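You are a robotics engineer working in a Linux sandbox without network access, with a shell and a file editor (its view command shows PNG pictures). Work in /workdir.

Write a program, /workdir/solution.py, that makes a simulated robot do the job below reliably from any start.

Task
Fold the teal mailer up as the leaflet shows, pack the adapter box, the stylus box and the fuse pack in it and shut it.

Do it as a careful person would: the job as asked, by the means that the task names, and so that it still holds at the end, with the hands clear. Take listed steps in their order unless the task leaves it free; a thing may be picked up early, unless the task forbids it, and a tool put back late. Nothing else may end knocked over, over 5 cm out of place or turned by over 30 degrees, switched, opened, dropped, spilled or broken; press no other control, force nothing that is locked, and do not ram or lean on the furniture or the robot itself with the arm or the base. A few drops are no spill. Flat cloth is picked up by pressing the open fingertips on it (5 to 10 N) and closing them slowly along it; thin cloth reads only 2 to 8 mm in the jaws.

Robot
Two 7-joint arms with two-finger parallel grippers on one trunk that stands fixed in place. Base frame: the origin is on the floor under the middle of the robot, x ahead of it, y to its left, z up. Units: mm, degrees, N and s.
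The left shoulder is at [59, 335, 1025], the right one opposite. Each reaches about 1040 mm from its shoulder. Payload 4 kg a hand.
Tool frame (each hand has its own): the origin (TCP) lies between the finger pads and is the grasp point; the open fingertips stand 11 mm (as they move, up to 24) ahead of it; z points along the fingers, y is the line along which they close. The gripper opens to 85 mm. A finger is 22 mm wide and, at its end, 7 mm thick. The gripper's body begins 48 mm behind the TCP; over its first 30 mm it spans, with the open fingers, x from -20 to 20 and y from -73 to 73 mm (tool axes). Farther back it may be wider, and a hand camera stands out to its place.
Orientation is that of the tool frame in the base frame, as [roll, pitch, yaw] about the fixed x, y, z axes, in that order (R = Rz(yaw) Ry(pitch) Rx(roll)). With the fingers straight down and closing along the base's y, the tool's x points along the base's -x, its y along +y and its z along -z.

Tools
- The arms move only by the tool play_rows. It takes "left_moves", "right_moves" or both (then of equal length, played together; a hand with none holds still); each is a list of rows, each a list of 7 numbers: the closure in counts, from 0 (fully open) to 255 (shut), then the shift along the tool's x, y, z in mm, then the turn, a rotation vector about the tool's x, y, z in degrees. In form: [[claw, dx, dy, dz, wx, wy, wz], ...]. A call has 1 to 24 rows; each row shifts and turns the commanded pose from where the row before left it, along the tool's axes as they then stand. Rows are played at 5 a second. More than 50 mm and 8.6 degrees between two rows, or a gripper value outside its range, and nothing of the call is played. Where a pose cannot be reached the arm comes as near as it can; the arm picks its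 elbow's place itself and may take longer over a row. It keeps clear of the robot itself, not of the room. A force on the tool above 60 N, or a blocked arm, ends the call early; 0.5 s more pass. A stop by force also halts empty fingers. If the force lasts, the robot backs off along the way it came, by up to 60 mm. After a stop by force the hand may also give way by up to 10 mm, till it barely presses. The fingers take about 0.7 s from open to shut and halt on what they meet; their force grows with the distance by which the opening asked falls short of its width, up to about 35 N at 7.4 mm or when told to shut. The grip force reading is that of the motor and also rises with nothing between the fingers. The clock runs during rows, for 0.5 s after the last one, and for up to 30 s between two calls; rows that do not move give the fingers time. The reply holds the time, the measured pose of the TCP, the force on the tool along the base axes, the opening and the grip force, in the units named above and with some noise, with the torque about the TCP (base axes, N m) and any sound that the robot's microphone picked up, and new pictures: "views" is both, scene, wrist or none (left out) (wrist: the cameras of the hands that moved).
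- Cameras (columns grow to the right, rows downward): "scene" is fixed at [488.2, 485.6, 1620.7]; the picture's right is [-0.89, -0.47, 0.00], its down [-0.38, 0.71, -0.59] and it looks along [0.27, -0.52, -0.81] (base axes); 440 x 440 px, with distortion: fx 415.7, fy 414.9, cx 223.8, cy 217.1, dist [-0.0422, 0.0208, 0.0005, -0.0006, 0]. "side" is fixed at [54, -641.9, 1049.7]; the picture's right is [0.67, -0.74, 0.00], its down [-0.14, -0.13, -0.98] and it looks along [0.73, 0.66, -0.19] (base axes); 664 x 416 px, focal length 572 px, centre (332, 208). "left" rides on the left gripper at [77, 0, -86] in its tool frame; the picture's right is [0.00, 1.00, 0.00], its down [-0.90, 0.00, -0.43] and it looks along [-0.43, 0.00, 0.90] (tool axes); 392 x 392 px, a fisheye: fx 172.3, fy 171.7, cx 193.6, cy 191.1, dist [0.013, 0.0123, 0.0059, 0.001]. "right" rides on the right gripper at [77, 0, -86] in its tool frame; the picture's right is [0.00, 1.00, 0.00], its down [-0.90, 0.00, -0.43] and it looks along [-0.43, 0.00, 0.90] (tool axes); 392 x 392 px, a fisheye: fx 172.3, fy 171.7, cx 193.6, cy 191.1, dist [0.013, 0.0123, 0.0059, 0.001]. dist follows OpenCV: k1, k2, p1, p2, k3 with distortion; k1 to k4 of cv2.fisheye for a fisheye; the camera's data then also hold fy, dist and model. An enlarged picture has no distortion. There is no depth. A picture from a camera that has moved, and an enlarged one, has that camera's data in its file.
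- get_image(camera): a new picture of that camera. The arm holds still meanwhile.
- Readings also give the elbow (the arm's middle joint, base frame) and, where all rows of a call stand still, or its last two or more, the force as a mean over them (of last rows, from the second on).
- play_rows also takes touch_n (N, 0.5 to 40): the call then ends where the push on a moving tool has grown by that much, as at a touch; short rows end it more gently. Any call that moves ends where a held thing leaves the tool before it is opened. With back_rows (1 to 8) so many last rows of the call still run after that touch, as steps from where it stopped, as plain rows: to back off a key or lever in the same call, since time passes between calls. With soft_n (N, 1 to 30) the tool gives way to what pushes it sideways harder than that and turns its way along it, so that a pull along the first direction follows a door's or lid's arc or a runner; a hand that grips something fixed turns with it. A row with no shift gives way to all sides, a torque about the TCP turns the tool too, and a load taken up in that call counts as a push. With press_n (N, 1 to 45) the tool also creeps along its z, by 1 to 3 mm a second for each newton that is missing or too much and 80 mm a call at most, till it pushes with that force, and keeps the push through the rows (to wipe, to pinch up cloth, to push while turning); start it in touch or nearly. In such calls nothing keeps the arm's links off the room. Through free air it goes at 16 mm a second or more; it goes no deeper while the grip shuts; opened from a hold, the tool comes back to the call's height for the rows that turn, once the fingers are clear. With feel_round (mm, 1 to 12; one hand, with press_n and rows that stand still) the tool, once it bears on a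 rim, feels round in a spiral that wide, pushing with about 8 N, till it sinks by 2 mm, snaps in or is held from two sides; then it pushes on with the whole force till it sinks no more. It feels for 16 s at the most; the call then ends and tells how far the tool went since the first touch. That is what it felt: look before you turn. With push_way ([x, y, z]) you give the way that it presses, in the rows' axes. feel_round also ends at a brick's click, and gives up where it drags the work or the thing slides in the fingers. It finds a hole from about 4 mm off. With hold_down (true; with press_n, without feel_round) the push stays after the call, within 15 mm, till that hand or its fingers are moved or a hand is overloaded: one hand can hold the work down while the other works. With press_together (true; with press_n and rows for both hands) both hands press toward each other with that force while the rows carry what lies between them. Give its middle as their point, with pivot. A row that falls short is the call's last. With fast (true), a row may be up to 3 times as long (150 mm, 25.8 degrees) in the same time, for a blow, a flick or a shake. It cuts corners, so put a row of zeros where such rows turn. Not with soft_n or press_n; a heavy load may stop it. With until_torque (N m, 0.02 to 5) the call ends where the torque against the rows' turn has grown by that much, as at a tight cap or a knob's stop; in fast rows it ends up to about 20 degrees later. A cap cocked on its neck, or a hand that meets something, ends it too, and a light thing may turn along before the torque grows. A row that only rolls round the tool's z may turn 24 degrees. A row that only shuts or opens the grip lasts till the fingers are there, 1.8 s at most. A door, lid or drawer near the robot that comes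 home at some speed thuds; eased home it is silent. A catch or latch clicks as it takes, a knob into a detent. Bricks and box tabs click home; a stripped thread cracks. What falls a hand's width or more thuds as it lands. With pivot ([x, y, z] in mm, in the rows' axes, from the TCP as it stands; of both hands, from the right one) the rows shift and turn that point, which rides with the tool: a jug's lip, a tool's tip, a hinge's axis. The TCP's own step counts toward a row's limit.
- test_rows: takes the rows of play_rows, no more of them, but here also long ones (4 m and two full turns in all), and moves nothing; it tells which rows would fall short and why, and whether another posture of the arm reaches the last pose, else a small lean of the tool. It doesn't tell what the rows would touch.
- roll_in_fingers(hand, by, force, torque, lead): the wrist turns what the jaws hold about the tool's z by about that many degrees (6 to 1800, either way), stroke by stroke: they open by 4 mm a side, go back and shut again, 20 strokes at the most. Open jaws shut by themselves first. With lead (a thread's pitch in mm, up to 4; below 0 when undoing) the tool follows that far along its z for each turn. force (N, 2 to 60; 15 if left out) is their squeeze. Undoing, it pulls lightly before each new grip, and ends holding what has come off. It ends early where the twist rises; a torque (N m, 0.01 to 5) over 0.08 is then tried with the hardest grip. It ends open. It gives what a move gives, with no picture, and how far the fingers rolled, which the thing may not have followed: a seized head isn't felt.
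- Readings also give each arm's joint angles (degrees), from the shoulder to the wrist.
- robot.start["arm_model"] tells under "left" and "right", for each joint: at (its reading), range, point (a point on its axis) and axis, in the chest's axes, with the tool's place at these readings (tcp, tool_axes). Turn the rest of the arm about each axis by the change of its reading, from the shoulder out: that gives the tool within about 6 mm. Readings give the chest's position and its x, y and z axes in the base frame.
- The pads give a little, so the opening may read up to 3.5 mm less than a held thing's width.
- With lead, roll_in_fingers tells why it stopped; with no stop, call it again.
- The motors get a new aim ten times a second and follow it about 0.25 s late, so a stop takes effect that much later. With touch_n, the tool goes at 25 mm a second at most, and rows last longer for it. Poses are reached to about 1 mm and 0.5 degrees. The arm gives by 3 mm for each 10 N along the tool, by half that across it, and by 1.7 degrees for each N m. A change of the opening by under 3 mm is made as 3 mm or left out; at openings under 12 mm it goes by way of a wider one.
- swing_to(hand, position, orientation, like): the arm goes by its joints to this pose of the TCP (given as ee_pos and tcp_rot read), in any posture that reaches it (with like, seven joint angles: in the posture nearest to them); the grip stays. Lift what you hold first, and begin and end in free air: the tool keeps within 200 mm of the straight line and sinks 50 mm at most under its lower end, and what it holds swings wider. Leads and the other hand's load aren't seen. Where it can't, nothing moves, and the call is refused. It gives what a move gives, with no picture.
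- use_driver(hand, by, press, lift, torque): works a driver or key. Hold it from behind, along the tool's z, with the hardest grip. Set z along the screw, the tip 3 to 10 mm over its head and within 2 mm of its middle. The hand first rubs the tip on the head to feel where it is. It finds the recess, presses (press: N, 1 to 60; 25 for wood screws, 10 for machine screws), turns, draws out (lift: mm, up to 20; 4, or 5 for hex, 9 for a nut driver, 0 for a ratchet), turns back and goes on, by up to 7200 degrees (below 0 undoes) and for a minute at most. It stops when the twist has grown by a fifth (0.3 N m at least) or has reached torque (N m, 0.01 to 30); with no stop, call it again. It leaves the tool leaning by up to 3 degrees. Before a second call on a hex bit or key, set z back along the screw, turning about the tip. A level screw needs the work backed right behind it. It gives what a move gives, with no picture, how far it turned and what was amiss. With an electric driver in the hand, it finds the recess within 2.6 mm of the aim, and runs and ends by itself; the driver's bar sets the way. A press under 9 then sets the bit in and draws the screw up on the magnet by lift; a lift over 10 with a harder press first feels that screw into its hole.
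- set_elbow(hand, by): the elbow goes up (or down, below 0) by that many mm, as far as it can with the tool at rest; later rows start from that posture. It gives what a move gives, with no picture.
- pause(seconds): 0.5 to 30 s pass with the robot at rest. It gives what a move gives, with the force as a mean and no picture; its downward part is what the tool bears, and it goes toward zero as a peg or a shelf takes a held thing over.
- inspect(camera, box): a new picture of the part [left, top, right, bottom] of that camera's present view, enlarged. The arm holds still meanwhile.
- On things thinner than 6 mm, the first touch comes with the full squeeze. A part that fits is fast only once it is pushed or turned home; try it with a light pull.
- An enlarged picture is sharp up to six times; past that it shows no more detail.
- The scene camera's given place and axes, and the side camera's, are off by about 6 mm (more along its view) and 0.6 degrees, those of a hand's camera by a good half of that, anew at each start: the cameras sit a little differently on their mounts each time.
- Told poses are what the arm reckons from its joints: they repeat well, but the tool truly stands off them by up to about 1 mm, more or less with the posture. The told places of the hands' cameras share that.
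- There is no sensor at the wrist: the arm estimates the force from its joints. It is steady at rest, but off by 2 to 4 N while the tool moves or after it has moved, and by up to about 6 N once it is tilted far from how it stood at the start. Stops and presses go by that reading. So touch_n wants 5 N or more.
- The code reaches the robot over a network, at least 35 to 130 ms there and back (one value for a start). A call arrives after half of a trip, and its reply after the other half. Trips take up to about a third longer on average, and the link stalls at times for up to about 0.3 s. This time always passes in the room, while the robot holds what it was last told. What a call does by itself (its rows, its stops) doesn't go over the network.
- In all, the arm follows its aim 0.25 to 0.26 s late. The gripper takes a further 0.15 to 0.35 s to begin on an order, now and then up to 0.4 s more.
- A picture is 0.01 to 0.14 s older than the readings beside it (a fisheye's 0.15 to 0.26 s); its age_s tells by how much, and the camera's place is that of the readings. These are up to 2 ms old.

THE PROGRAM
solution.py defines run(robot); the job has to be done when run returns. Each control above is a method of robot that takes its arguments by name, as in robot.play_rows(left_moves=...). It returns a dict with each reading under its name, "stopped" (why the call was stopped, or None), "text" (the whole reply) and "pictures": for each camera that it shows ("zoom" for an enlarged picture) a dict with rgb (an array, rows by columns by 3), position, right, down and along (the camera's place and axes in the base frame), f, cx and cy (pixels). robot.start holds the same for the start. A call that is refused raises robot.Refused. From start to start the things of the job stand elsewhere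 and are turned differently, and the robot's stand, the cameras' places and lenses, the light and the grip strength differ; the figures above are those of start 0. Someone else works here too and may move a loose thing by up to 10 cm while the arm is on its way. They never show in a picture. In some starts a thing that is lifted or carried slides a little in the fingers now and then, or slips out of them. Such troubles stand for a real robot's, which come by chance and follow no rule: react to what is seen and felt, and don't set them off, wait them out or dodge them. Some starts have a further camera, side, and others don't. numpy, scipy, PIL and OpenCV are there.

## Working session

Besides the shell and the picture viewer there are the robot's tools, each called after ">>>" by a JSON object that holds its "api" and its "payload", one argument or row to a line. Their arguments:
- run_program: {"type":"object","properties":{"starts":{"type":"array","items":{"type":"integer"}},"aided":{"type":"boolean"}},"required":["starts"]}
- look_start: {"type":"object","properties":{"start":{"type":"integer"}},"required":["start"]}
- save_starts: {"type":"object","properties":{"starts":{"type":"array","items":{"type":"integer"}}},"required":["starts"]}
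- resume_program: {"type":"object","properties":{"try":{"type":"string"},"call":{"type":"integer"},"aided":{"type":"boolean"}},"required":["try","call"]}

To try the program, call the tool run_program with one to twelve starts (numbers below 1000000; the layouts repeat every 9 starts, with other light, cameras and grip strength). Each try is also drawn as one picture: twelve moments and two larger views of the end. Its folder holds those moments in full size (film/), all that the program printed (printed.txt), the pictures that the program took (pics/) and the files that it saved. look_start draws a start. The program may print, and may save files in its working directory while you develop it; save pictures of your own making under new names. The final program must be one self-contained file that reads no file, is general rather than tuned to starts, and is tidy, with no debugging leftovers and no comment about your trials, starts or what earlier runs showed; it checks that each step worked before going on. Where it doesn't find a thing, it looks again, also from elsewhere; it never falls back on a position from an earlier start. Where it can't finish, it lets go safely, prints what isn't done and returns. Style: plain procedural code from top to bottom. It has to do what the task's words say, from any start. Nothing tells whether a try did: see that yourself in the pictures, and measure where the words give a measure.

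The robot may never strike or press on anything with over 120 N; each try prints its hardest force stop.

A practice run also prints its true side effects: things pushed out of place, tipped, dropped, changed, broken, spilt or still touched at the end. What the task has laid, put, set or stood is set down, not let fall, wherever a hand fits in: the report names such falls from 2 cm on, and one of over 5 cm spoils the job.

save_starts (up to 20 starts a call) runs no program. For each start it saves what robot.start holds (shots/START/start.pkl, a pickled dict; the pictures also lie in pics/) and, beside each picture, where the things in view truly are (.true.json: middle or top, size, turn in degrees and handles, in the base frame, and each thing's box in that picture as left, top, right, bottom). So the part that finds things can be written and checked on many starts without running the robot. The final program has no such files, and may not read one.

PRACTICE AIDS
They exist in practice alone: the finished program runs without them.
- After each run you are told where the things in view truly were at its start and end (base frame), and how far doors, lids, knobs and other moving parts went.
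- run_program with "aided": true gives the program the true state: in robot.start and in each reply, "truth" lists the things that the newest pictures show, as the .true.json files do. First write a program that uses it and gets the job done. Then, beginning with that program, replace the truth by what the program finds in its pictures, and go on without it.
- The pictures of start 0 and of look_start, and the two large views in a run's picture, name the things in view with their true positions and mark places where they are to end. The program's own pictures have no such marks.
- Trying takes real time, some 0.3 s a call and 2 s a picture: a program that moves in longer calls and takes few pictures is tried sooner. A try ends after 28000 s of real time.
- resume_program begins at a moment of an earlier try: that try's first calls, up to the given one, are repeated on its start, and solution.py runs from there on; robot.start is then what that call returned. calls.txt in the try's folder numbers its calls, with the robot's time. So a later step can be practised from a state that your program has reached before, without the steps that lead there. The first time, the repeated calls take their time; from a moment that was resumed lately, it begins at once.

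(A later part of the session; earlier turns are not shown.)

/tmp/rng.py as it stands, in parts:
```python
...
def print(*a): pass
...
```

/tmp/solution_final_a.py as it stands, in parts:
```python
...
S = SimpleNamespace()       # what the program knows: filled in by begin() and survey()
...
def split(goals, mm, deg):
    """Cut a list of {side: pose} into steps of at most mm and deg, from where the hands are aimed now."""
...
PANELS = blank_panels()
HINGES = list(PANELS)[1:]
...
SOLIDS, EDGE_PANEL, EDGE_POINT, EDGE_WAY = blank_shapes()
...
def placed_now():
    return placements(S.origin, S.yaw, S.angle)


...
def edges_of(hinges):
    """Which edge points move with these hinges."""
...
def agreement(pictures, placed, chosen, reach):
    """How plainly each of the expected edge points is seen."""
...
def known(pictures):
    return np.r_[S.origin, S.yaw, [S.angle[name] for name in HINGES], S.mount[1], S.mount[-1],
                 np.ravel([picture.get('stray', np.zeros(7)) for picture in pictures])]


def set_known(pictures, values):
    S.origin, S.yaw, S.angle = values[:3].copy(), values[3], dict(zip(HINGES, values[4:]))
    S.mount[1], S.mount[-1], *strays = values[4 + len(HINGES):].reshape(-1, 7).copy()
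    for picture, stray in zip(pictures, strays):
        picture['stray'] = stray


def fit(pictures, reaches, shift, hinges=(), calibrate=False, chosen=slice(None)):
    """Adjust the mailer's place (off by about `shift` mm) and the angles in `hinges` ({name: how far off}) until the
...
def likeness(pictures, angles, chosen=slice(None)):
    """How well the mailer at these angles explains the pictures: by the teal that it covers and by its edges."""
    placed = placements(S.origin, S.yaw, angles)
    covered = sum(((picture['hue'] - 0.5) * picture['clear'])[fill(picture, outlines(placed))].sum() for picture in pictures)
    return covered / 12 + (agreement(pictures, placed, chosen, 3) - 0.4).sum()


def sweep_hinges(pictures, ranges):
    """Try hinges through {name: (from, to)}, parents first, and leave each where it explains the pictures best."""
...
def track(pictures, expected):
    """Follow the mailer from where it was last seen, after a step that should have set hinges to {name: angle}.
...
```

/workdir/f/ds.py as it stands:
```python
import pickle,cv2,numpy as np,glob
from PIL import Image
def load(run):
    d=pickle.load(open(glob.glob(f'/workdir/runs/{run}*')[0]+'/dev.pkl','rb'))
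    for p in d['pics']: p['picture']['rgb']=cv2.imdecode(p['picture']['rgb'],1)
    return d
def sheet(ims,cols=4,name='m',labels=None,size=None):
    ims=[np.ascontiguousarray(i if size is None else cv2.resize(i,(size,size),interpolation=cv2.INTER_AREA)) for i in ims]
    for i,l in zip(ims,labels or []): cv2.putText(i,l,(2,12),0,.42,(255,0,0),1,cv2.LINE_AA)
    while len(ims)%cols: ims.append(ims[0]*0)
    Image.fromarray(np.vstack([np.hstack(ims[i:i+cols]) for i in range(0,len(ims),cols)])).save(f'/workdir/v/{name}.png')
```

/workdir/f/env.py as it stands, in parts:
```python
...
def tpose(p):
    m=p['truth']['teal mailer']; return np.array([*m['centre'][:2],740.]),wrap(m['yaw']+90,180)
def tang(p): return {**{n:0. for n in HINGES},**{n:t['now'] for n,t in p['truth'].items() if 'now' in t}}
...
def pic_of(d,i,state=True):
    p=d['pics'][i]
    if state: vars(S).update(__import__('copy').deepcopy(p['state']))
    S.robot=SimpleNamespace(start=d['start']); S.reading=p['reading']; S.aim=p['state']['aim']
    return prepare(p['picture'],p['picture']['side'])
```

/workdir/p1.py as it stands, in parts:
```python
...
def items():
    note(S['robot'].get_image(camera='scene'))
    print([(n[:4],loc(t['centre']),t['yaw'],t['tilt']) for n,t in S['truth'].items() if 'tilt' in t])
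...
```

View /workdir/v/m.png

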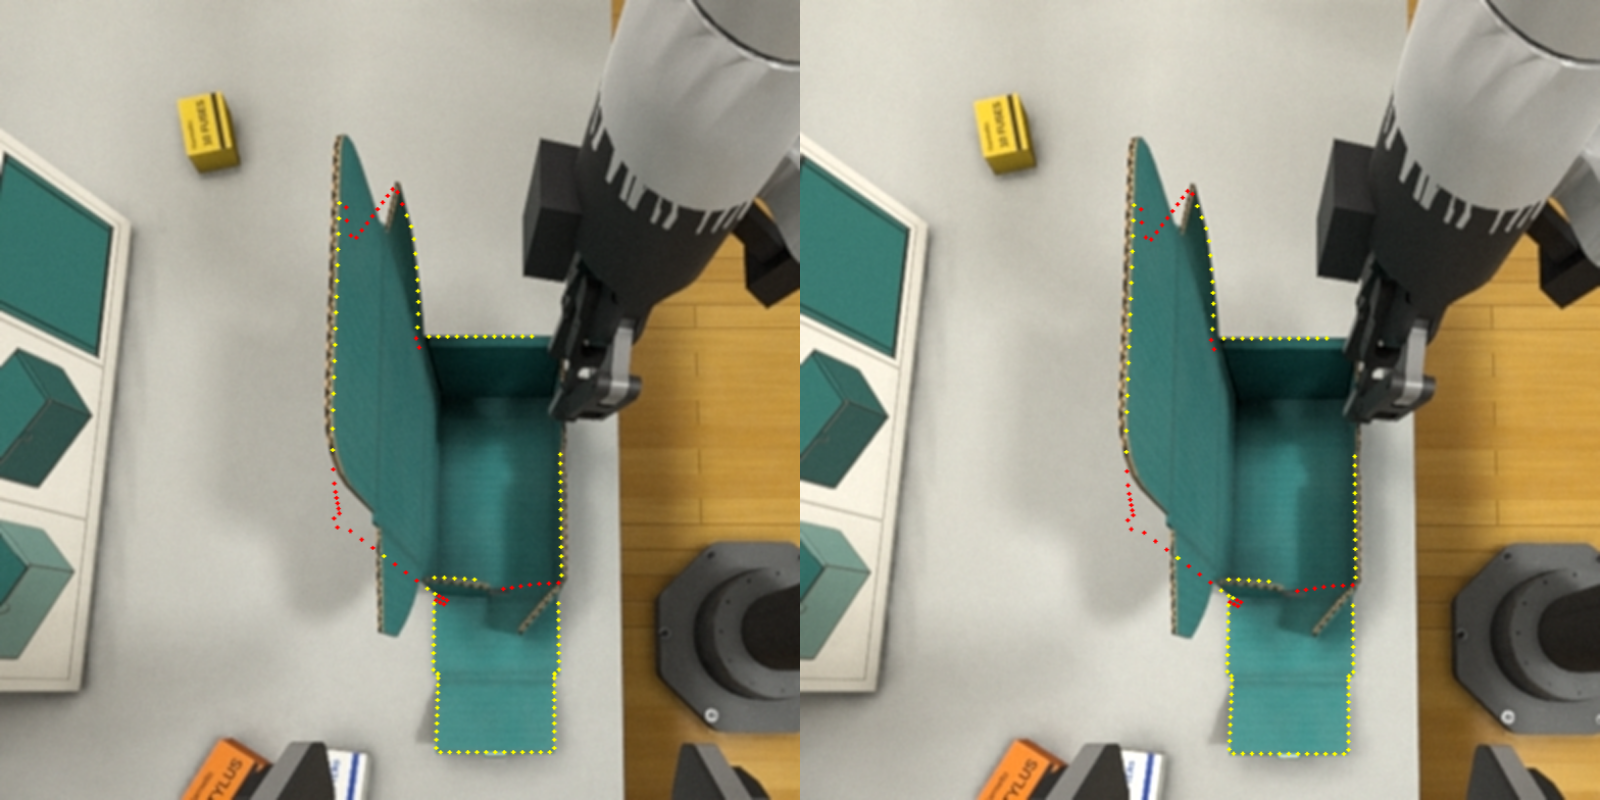

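```bash
cd /workdir && cat > /tmp/st.py <<'E'
exec(open('/workdir/f/env.py').read())
import copy,os,collections
runs=[os.path.basename(os.path.dirname(f)) for f in sorted(glob.glob('/workdir/runs/0[67]*/dev.pkl')) if os.path.basename(os.path.dirname(f))[:3] in ('065','066','072')]
part_=int(sys.argv[1]); out=[]
for run in runs[part_::2]:
    d=load(run); P=d['pics']; i=0
    while i<len(P):
        p=P[i]
        if 'look' in p['stack'][:3] and p['hinges'] and 'zoom' not in '' and p['picture'].get('model')!='fisheye':
            idx=[i]
            if i+1<len(P) and P[i+1]['call']==p['call']+1 and P[i+1]['hinges']==p['hinges'] and P[i+1]['picture']['side']!=p['picture']['side'] and P[i+1]['picture'].get('model')!='fisheye': idx.append(i+1)
            pics=[pic_of(d,j) for j in idx]
            T=tang(P[idx[-1]]); E=p['hinges']
            q=track(pics,E)
            for name in E:
                k=list(PANELS).index(name)
                pl=agreement(pics,placed_now(),EDGE_PANEL==k,1.5)
                out.append((run,i,list(E)[-1] if len(E)>3 else list(E)[0],name,len(pl),(pl>.4).sum(),S.angle[name],T[name],name in [n.replace('teal mailer ','') for n in P[idx[-1]]['fresh']]))
            i=idx[-1]
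        i+=1
pickle.dump(out,open(f'/tmp/st{part_}.pkl','wb'))
E
(python3 /tmp/st.py 0 & python3 /tmp/st.py 1; wait) 2>&1 | tail; python3 - <<'E'
import pickle,collections,numpy as np
o=pickle.load(open('/tmp/st0.pkl','rb'))+pickle.load(open('/tmp/st1.pkl','rb'))
g=collections.defaultdict(list)
for r in o: g[(r[2].replace('left ','').replace('right ',''),r[3].replace('left ','').replace('right ',''),'hi' if r[7]>60 else 'lo')].append(r)
for k,v in sorted(g.items()):
    n=np.array([r[4] for r in v]); s=np.array([r[5]/r[4] for r in v if r[4]>=3]); e=np.array([r[6]-r[7] for r in v])
    print(k,len(v),'n',np.percentile(n,[0,10,50,100]),'share',np.round(np.percentile(s,[0,10,50]),2) if len(s) else None,'err',np.round([e.min(),e.max()]))
E
```

```text
('back ear', 'back ear', 'hi') 46 n [ 6.  7.  9. 17.] share [0.85 0.87 1.  ] err [-1.  3.]
('back ear', 'back wall', 'hi') 46 n [0. 0. 0. 0.] share None err [-1.  1.]
('back wall', 'back ear', 'lo') 46 n [ 1.  2.  6. 10.] share [0.88 0.89 1.  ] err [-1.  2.]
('back wall', 'back wall', 'hi') 23 n [0. 0. 0. 0.] share None err [0. 1.]
('back wall', 'back wall', 'lo') 23 n [1. 1. 1. 2.] share None err [0. 1.]
('back wall', 'lid wing', 'lo') 23 n [20. 20. 22. 22.] share [0.91 0.91 0.91] err [-1.  0.]
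('front ear', 'front ear', 'hi') 46 n [ 7.  7.  7. 12.] share [0.57 1.   1.  ] err [-2.  3.]
('front ear', 'front wall', 'hi') 46 n [ 7.   7.   9.5 13. ] share [0.33 0.82 1.  ] err [0. 1.]
('front wall', 'front ear', 'lo') 46 n [ 0.   0.   5.5 11. ] share [0.9 0.9 1. ] err [-1.  1.]
('front wall', 'front wall', 'hi') 23 n [24. 24. 25. 26.] share [0.92 0.93 1.  ] err [0. 1.]
('inner wall', 'back wall', 'hi') 47 n [0. 0. 0. 0.] share None err [-2. -1.]
('inner wall', 'front wall', 'hi') 47 n [10. 10. 11. 33.] share [0.6 1.  1. ] err [1. 2.]
('inner wall', 'inner wall', 'hi') 47 n [ 0.  0.  0. 12.] share [1. 1. 1.] err [-49.   0.]
('inner wall', 'inner wall', 'lo') 47 n [31. 31. 31. 62.] share [1. 1. 1.] err [-1.  7.]
('inner wall', 'outer wall', 'hi') 47 n [15. 15. 16. 18.] share [0.81 0.94 1.  ] err [-27.   2.]
('inner wall', 'wall top', 'hi') 46 n [0. 1. 2. 2.] share None err [-1. 14.]
('inner wall', 'wall top', 'lo') 1 n [0. 0. 0. 0.] share None err [-35. -35.]
('lid', 'lid', 'hi') 39 n [0. 0. 0. 1.] share None err [-1. -0.]
('lid', 'tuck flap', 'hi') 39 n [0. 0. 0. 0.] share None err [-0.  1.]
('lid wing', 'lid wing', 'hi') 41 n [16. 16. 17. 27.] share [0.65 0.71 0.81] err [-1.  1.]
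('lid wing', 'lid wing', 'lo') 23 n [16. 17. 18. 20.] share [1. 1. 1.] err [0. 1.]
('tuck flap', 'tuck flap', 'hi') 20 n [18. 19. 21. 22.] share [0.78 0.79 0.81] err [-2. -1.]
```

```bash
cd /workdir && cat > /tmp/st2.py <<'E'
exec(open('/workdir/f/env.py').read())
import copy,os,collections
runs=[os.path.basename(os.path.dirname(f)) for f in sorted(glob.glob('/workdir/runs/0[67]*/dev.pkl')) if os.path.basename(os.path.dirname(f))[:3] in ('065','066','072')]
def two(pictures,expected):
    def refine(turned, favour=0):
        fit(pictures, (5, 3, 2), 3, {name: 4 if name in turned else 1.5 for name in HINGES if name not in S.locked})
        return likeness(pictures, S.angle) + favour, dict(S.angle)
    fit(pictures, (8, 4), 3, chosen=~edges_of(expected))
    before = known(pictures)
    sweep_hinges(pictures, {name: (min(S.angle[name], angle) - 12, min(max(S.angle[name], angle) + 12, 94)) for name, angle in expected.items()})
    a=refine(expected); set_known(pictures,before); S.angle.update(expected); return a,refine(expected)
part_=int(sys.argv[1]); out=[]
for run in runs[part_::2]:
    d=load(run); P=d['pics']; i=0
    while i<len(P):
        p=P[i]
        if 'look' in p['stack'][:3] and p['hinges'] and p['picture'].get('model')!='fisheye':
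            idx=[i]
            if i+1<len(P) and P[i+1]['call']==p['call']+1 and P[i+1]['hinges']==p['hinges'] and P[i+1]['picture']['side']!=p['picture']['side'] and P[i+1]['picture'].get('model')!='fisheye': idx.append(i+1)
            pics=[pic_of(d,j) for j in idx]
            T=tang(P[idx[-1]]); E=p['hinges']
            a,b=two(pics,E)
            out.append((run,i,E,T,a,b))
            i=idx[-1]
        i+=1
pickle.dump(out,open(f'/tmp/st{part_}.pkl','wb'))
E
(python3 /tmp/st2.py 0 & python3 /tmp/st2.py 1; wait) 2>&1 | tail; python3 - <<'E'
import pickle,collections,numpy as np
o=pickle.load(open('/tmp/st0.pkl','rb'))+pickle.load(open('/tmp/st1.pkl','rb'))
def short(n): return ''.join(w[0] for w in n.split()) if ' ' in n else n
print(len(o))
for run,i,E,T,a,b in o:
    ea=max(abs(a[1][n]-T[n]) for n in E); eb=max(abs(b[1][n]-T[n]) for n in E)
    if max(ea,eb)>6 and b[0]-a[0]<8: print(run,i,'margin',round(b[0]-a[0],1),' '.join(f'{short(n)} T{T[n]:.0f} sw{a[1][n]:.0f} ex{b[1][n]:.0f};' for n in E))
E
```

```text
378
065_start18 29 margin 1.8 fw T86 sw87 ex87; lfe T-11 sw1 ex-11; rfe T-11 sw-11 ex-11;
065_start18 40 margin -0.9 liw T20 sw27 ex25;
065_start18 41 margin -1.4 fw T88 sw90 ex90; bw T88 sw88 ex88; low T90 sw93 ex90; lwt T92 sw24 ex93; liw T87 sw26 ex86;
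065_start18 46 margin -0.6 fw T89 sw91 ex91; bw T89 sw88 ex88; row T90 sw90 ex90; rwt T82 sw19 ex93; riw T98 sw53 ex86;
065_start18 87 margin -1.0 lid T91 sw94 ex90; tf T88 sw77 ex89;
065_start18 91 margin -0.4 lid T91 sw94 ex90; tf T88 sw77 ex89;
065_start20 35 margin 2.3 fw T86 sw87 ex87; lfe T-11 sw-11 ex-11; rfe T-11 sw1 ex-11;
065_start20 43 margin -2.7 rfe T88 sw1 ex90; fw T86 sw93 ex86;
065_start20 47 margin -3.9 fw T88 sw93 ex90; bw T88 sw87 ex88; row T90 sw92 ex90; rwt T89 sw55 ex93; riw T91 sw25 ex86;
065_start20 51 margin -0.2 liw T21 sw28 ex26;
065_start20 52 margin -1.7 fw T90 sw91 ex91; bw T89 sw88 ex88; low T90 sw93 ex91; lwt T87 sw37 ex93; liw T92 sw29 ex86;
065_start20 74 margin 4.1 rlw T88 sw73 ex89;
065_start20 79 margin -0.8 lid T91 sw93 ex90; tf T88 sw78 ex89;
065_start20 83 margin -0.3 lid T91 sw93 ex90; tf T88 sw78 ex89;
065_start23 34 margin 0.9 bw T87 sw87 ex87; lbe T-14 sw-14 ex-14; rbe T-14 sw-0 ex-12;
065_start23 35 margin -0.2 fw T87 sw87 ex87; lfe T-12 sw-12 ex-12; rfe T-12 sw0 ex-11;
065_start23 47 margin -2.2 fw T88 sw94 ex90; bw T88 sw87 ex88; row T90 sw88 ex90; rwt T90 sw63 ex93; riw T89 sw24 ex86;
065_start23 52 margin -1.0 fw T90 sw92 ex92; bw T89 sw88 ex88; low T90 sw82 ex90; lwt T80 sw59 ex93; liw T99 sw29 ex86;
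065_start23 93 margin 0.6 lid T90 sw91 ex90; tf T90 sw78 ex89;
065_start23 97 margin 0.4 lid T90 sw91 ex90; tf T90 sw78 ex89;
065_start25 39 margin 5.2 lbe T89 sw12 ex91; bw T85 sw85 ex85;
065_start25 44 margin 3.3 rfe T88 sw1 ex90; fw T87 sw92 ex88;
065_start25 48 margin -2.1 fw T88 sw90 ex90; bw T88 sw88 ex88; row T90 sw81 ex90; rwt T89 sw11 ex93; riw T91 sw58 ex86;
065_start25 52 margin -0.7 liw T22 sw28 ex27;
065_start25 53 margin -2.3 fw T89 sw91 ex91; bw T89 sw88 ex88; low T90 sw91 ex90; lwt T79 sw50 ex93; liw T100 sw27 ex86;
065_start31 33 margin 1.9 fw T86 sw87 ex87; lfe T-11 sw0 ex-11; rfe T-11 sw-11 ex-11;
065_start31 45 margin -2.3 fw T88 sw93 ex90; bw T88 sw87 ex87; low T90 sw87 ex90; lwt T81 sw59 ex93; liw T98 sw26 ex86;
065_start31 49 margin -0.4 riw T17 sw26 ex25;
065_start31 50 margin -1.9 fw T91 sw91 ex92; bw T89 sw89 ex89; row T90 sw93 ex90; rwt T86 sw37 ex93; riw T93 sw28 ex86;
065_start31 79 margin -0.8 lid T91 sw94 ex90; tf T88 sw78 ex89;
065_start31 83 margin -0.4 lid T91 sw94 ex90; tf T88 sw78 ex89;
066_start33 36 margin 1.6 fw T86 sw87 ex87; lfe T-11 sw-11 ex-11; rfe T-11 sw0 ex-11;
066_start33 44 margin 4.0 rfe T88 sw0 ex90; fw T87 sw93 ex87;
066_start33 48 margin -0.9 fw T88 sw90 ex90; bw T88 sw87 ex87; row T90 sw93 ex90; rwt T92 sw24 ex93; riw T87 sw27 ex86;
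066_start33 53 margin -1.4 fw T90 sw91 ex91; bw T89 sw88 ex88; low T90 sw94 ex91; lwt T92 sw46 ex93; liw T87 sw29 ex86;
066_start33 82 margin 0.1 lid T91 sw92 ex90; tf T88 sw78 ex89;
066_start33 86 margin 0.1 lid T91 sw92 ex90; tf T88 sw78 ex89;
066_start35 38 margin 2.2 fw T86 sw87 ex87; lfe T-11 sw-13 ex-11; rfe T-12 sw-0 ex-11;
066_start35 41 margin 4.0 lbe T90 sw17 ex91; bw T85 sw85 ex85;
066_start35 46 margin 4.7 rfe T86 sw1 ex89; fw T87 sw92 ex87;
066_start35 50 margin -0.3 fw T88 sw89 ex90; bw T88 sw88 ex88; row T90 sw89 ex90; rwt T92 sw20 ex93; riw T87 sw27 ex86;
066_start35 54 margin -2.6 liw T24 sw30 ex27;
066_start35 55 margin -1.9 fw T90 sw91 ex91; bw T89 sw88 ex88; low T90 sw93 ex90; lwt T83 sw46 ex93; liw T96 sw29 ex86;
066_start35 84 margin -0.5 lid T91 sw91 ex90; tf T88 sw78 ex89;
066_start35 88 margin -0.3 lid T91 sw91 ex90; tf T88 sw78 ex89;
066_start37 32 margin 1.8 fw T86 sw87 ex87; lfe T-12 sw1 ex-11; rfe T-11 sw-13 ex-11;
066_start37 40 margin 7.2 lfe T88 sw1 ex86; fw T85 sw93 ex86;
066_start37 44 margin -1.8 fw T88 sw93 ex90; bw T88 sw86 ex87; low T90 sw93 ex90; lwt T93 sw55 ex93; liw T87 sw23 ex86;
066_start37 49 margin 2.1 fw T91 sw92 ex92; bw T89 sw89 ex88; row T90 sw80 ex90; rwt T93 sw20 ex93; riw T86 sw57 ex86;
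066_start37 78 margin -0.5 lid T91 sw94 ex90; tf T88 sw77 ex89;
066_start37 82 margin -0.5 lid T91 sw94 ex90; tf T88 sw77 ex89;
066_start39 31 margin 2.0 fw T86 sw87 ex87; lfe T-11 sw-13 ex-11; rfe T-12 sw1 ex-11;
066_start39 43 margin 0.4 fw T88 sw90 ex90; bw T88 sw87 ex87; row T90 sw88 ex90; rwt T93 sw29 ex93; riw T87 sw27 ex86;
066_start39 47 margin -0.5 liw T21 sw31 ex28;
066_start39 48 margin -1.0 fw T90 sw91 ex91; bw T89 sw88 ex88; low T90 sw86 ex91; lwt T92 sw46 ex93; liw T87 sw30 ex86;
066_start39 81 margin -0.5 lid T91 sw92 ex90; tf T89 sw78 ex89;
066_start41 35 margin 1.0 fw T86 sw87 ex87; lfe T-11 sw-11 ex-11; rfe T-11 sw1 ex-11;
066_start41 43 margin 4.2 rfe T90 sw1 ex91; fw T87 sw92 ex87;
066_start41 47 margin -1.0 fw T88 sw90 ex90; bw T88 sw87 ex87; row T90 sw90 ex90; rwt T90 sw29 ex93; riw T89 sw29 ex86;
066_start41 51 margin -0.5 liw T20 sw27 ex26;
066_start41 52 margin -4.4 fw T90 sw91 ex92; bw T89 sw88 ex88; low T90 sw94 ex90; lwt T88 sw46 ex93; liw T92 sw29 ex86;
066_start41 85 margin 0.1 lid T91 sw92 ex90; tf T88 sw78 ex89;
066_start41 89 margin 0.1 lid T91 sw92 ex90; tf T88 sw78 ex89;
066_start43 36 margin 1.8 fw T86 sw87 ex87; lfe T-10 sw-11 ex-11; rfe T-11 sw2 ex-11;
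066_start43 39 margin 6.7 lbe T89 sw12 ex91; bw T85 sw85 ex85;
066_start43 44 margin 6.7 rfe T86 sw1 ex89; fw T87 sw93 ex87;
066_start43 48 margin -1.6 fw T88 sw89 ex90; bw T88 sw88 ex87; row T90 sw93 ex90; rwt T90 sw20 ex93; riw T89 sw24 ex86;
066_start43 53 margin -3.4 fw T89 sw91 ex91; bw T89 sw88 ex88; low T90 sw93 ex90; lwt T93 sw37 ex93; liw T86 sw29 ex86;
066_start43 86 margin -1.3 lid T91 sw94 ex90; tf T89 sw77 ex89;
066_start43 90 margin -0.5 lid T91 sw94 ex90; tf T89 sw77 ex89;
072_start111 33 margin 1.1 fw T86 sw87 ex87; lfe T-11 sw-11 ex-11; rfe T-12 sw1 ex-11;
072_start111 45 margin -0.8 fw T88 sw90 ex90; bw T88 sw87 ex87; row T90 sw81 ex90; rwt T91 sw7 ex93; riw T88 sw49 ex86;
072_start111 49 margin -0.8 liw T22 sw28 ex27;
072_start111 50 margin -3.4 fw T89 sw91 ex91; bw T89 sw88 ex88; low T90 sw92 ex90; lwt T93 sw50 ex93; liw T86 sw27 ex86;
065_start19 32 margin 1.6 fw T87 sw87 ex87; lfe T-12 sw1 ex-11; rfe T-12 sw-13 ex-12;
065_start19 44 margin -2.1 fw T88 sw90 ex90; bw T88 sw88 ex87; low T90 sw92 ex90; lwt T92 sw20 ex93; liw T87 sw23 ex86;
065_start19 49 margin -2.3 fw T89 sw91 ex91; bw T89 sw88 ex88; row T90 sw91 ex91; rwt T78 sw50 ex93; riw T101 sw25 ex86;
065_start19 78 margin -0.6 lid T91 sw93 ex90; tf T88 sw78 ex89;
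065_start19 82 margin -1.1 lid T91 sw93 ex90; tf T88 sw78 ex89;
065_start21 29 margin 2.0 fw T87 sw87 ex87; lfe T-12 sw-13 ex-12; rfe T-12 sw0 ex-11;
065_start21 33 margin 6.8 lfe T87 sw7 ex88; fw T87 sw88 ex88;
065_start21 41 margin -1.7 fw T88 sw94 ex90; bw T88 sw87 ex88; row T90 sw87 ex90; rwt T87 sw59 ex93; riw T92 sw24 ex86;
065_start21 46 margin -4.0 fw T91 sw92 ex92; bw T89 sw88 ex88; low T90 sw94 ex90; lwt T86 sw46 ex93; liw T94 sw27 ex86;
065_start21 87 margin -1.0 lid T90 sw94 ex90; tf T89 sw77 ex89;
065_start21 91 margin -1.0 lid T90 sw94 ex90; tf T89 sw77 ex89;
065_start24 36 margin 2.1 fw T86 sw87 ex87; lfe T-11 sw-11 ex-11; rfe T-12 sw0 ex-11;
065_start24 40 margin 6.4 lfe T88 sw8 ex88; fw T87 sw88 ex87;
065_start24 44 margin 1.5 rfe T88 sw1 ex90; fw T86 sw93 ex87;
065_start24 48 margin -59.4 fw T86 sw88 ex88; bw T86 sw85 ex85; row T82 sw55 ex90; rwt T37 sw2 ex93; riw T73 sw24 ex86;
065_start24 49 margin -4.3 fw T88 sw90 ex90; bw T88 sw87 ex87; row T90 sw93 ex89; rwt T88 sw35 ex93; riw T92 sw24 ex86;
065_start24 53 margin -0.6 liw T19 sw27 ex25;
065_start24 54 margin -0.8 fw T91 sw91 ex92; bw T89 sw89 ex89; low T90 sw85 ex91; lwt T87 sw51 ex93; liw T93 sw25 ex86;
065_start24 91 margin 0.2 lid T91 sw92 ex90; tf T88 sw78 ex89;
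065_start24 95 margin 0.2 lid T91 sw92 ex90; tf T88 sw78 ex89;
065_start26 38 margin 2.3 fw T87 sw87 ex87; lfe T-12 sw-13 ex-12; rfe T-12 sw1 ex-11;
065_start26 50 margin -1.2 fw T88 sw89 ex90; bw T88 sw88 ex87; row T90 sw94 ex90; rwt T88 sw15 ex93; riw T91 sw29 ex86;
065_start26 55 margin -4.4 fw T90 sw91 ex92; bw T89 sw88 ex88; low T90 sw94 ex90; lwt T80 sw42 ex93; liw T99 sw25 ex86;
065_start26 84 margin -0.2 lid T90 sw91 ex90; tf T89 sw78 ex89;
065_start26 88 margin 0.0 lid T90 sw92 ex90; tf T89 sw78 ex89;
066_start32 35 margin 0.5 fw T86 sw87 ex87; lfe T-11 sw-11 ex-11; rfe T-12 sw1 ex-11;
066_start32 38 margin 5.9 lbe T88 sw12 ex90; bw T84 sw85 ex85;
066_start32 47 margin -1.6 fw T88 sw94 ex90; bw T88 sw87 ex88; row T90 sw92 ex90; rwt T92 sw46 ex93; riw T88 sw25 ex86;
066_start32 52 margin -1.4 fw T90 sw91 ex91; bw T89 sw88 ex88; low T90 sw92 ex91; lwt T92 sw50 ex93; liw T88 sw26 ex86;
066_start32 89 margin 0.5 lid T91 sw91 ex90; tf T89 sw78 ex89;
066_start32 93 margin -0.1 lid T91 sw91 ex90; tf T89 sw78 ex89;
066_start34 31 margin 1.4 fw T86 sw87 ex87; lfe T-11 sw-11 ex-11; rfe T-11 sw2 ex-11;
066_start34 39 margin 7.1 rfe T90 sw8 ex91; fw T86 sw87 ex87;
066_start34 43 margin -1.1 fw T88 sw90 ex90; bw T88 sw88 ex87; row T90 sw90 ex90; rwt T92 sw24 ex93; riw T87 sw32 ex86;
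066_start34 48 margin -0.6 fw T90 sw91 ex92; bw T89 sw88 ex88; low T90 sw90 ex91; lwt T91 sw42 ex93; liw T88 sw28 ex86;
066_start34 70 margin 6.6 rlw T87 sw66 ex87;
066_start34 73 margin -0.5 lid T90 sw94 ex90; tf T89 sw78 ex89;
066_start34 77 margin -0.5 lid T90 sw94 ex90; tf T89 sw78 ex89;
066_start36 29 margin 0.0 fw T87 sw87 ex87; lfe T-12 sw1 ex-11; rfe T-12 sw-12 ex-12;
066_start36 33 margin 6.9 rfe T91 sw8 ex91; fw T84 sw85 ex84;
066_start36 40 margin -0.2 liw T19 sw27 ex25;
066_start36 41 margin -1.2 fw T88 sw90 ex90; bw T88 sw87 ex87; low T90 sw92 ex90; lwt T91 sw24 ex93; liw T88 sw26 ex86;
066_start36 46 margin -5.7 fw T90 sw92 ex92; bw T89 sw88 ex88; row T90 sw91 ex91; rwt T89 sw46 ex93; riw T90 sw25 ex86;
066_start36 79 margin -0.9 lid T91 sw94 ex90; tf T89 sw78 ex89;
066_start36 83 margin -1.0 lid T91 sw94 ex90; tf T89 sw78 ex89;
066_start38 34 margin 3.3 bw T87 sw87 ex87; lbe T-14 sw-16 ex-14; rbe T-15 sw1 ex-13;
066_start38 35 margin 0.8 fw T86 sw87 ex87; lfe T-11 sw-11 ex-11; rfe T-11 sw1 ex-11;
066_start38 43 margin 7.6 rfe T89 sw0 ex91; fw T85 sw93 ex86;
066_start38 47 margin -1.7 fw T88 sw93 ex90; bw T88 sw87 ex88; row T90 sw92 ex90; rwt T93 sw46 ex93; riw T86 sw25 ex86;
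066_start38 51 margin -0.6 liw T19 sw27 ex26;
066_start38 52 margin -4.8 fw T90 sw91 ex91; bw T89 sw88 ex88; low T90 sw94 ex90; lwt T94 sw37 ex93; liw T86 sw26 ex86;
066_start38 81 margin -1.0 lid T91 sw94 ex90; tf T88 sw78 ex89;
066_start38 85 margin -1.1 lid T91 sw94 ex90; tf T88 sw78 ex89;
066_start40 33 margin -0.0 fw T87 sw87 ex87; lfe T-12 sw0 ex-11; rfe T-12 sw-12 ex-12;
066_start40 41 margin 7.1 lfe T87 sw3 ex87; fw T87 sw89 ex88;
066_start40 44 margin 0.1 liw T19 sw27 ex25;
066_start40 45 margin -1.6 fw T88 sw90 ex90; bw T88 sw88 ex88; low T90 sw93 ex90; lwt T92 sw24 ex93; liw T87 sw25 ex86;
066_start40 49 margin -50.7 riw T0 sw-1 ex20;
066_start40 54 margin 1.0 fw T90 sw92 ex92; bw T89 sw89 ex89; row T90 sw91 ex90; rwt T93 sw77 ex93; riw T87 sw28 ex86;
066_start40 84 margin -0.1 lid T91 sw92 ex90; tf T89 sw78 ex89;
066_start40 88 margin 0.7 lid T91 sw91 ex90; tf T89 sw78 ex89;
066_start42 36 margin 1.4 fw T86 sw87 ex87; lfe T-11 sw-11 ex-11; rfe T-12 sw0 ex-11;
066_start42 44 margin 5.0 rfe T87 sw1 ex89; fw T87 sw92 ex87;
066_start42 48 margin -3.1 fw T88 sw90 ex90; bw T88 sw88 ex87; row T90 sw92 ex90; rwt T92 sw29 ex93; riw T87 sw24 ex86;
066_start42 52 margin -0.3 liw T19 sw27 ex25;
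066_start42 53 margin 0.4 fw T90 sw91 ex91; bw T90 sw89 ex89; low T90 sw92 ex91; lwt T93 sw41 ex93; liw T86 sw33 ex86;
066_start42 82 margin -0.1 lid T91 sw92 ex90; tf T89 sw78 ex89;
066_start42 86 margin 0.7 lid T91 sw92 ex90; tf T89 sw78 ex89;
072_start104 35 margin 2.4 fw T87 sw87 ex87; lfe T-11 sw-14 ex-11; rfe T-12 sw1 ex-11;
072_start104 47 margin -1.3 fw T89 sw90 ex90; bw T89 sw87 ex88; row T90 sw80 ex90; rwt T92 sw24 ex93; riw T87 sw53 ex86;
072_start104 51 margin -1.3 liw T22 sw29 ex27;
072_start104 52 margin 0.4 fw T89 sw91 ex91; bw T89 sw88 ex88; low T90 sw91 ex91; lwt T93 sw46 ex93; liw T87 sw30 ex86;
```

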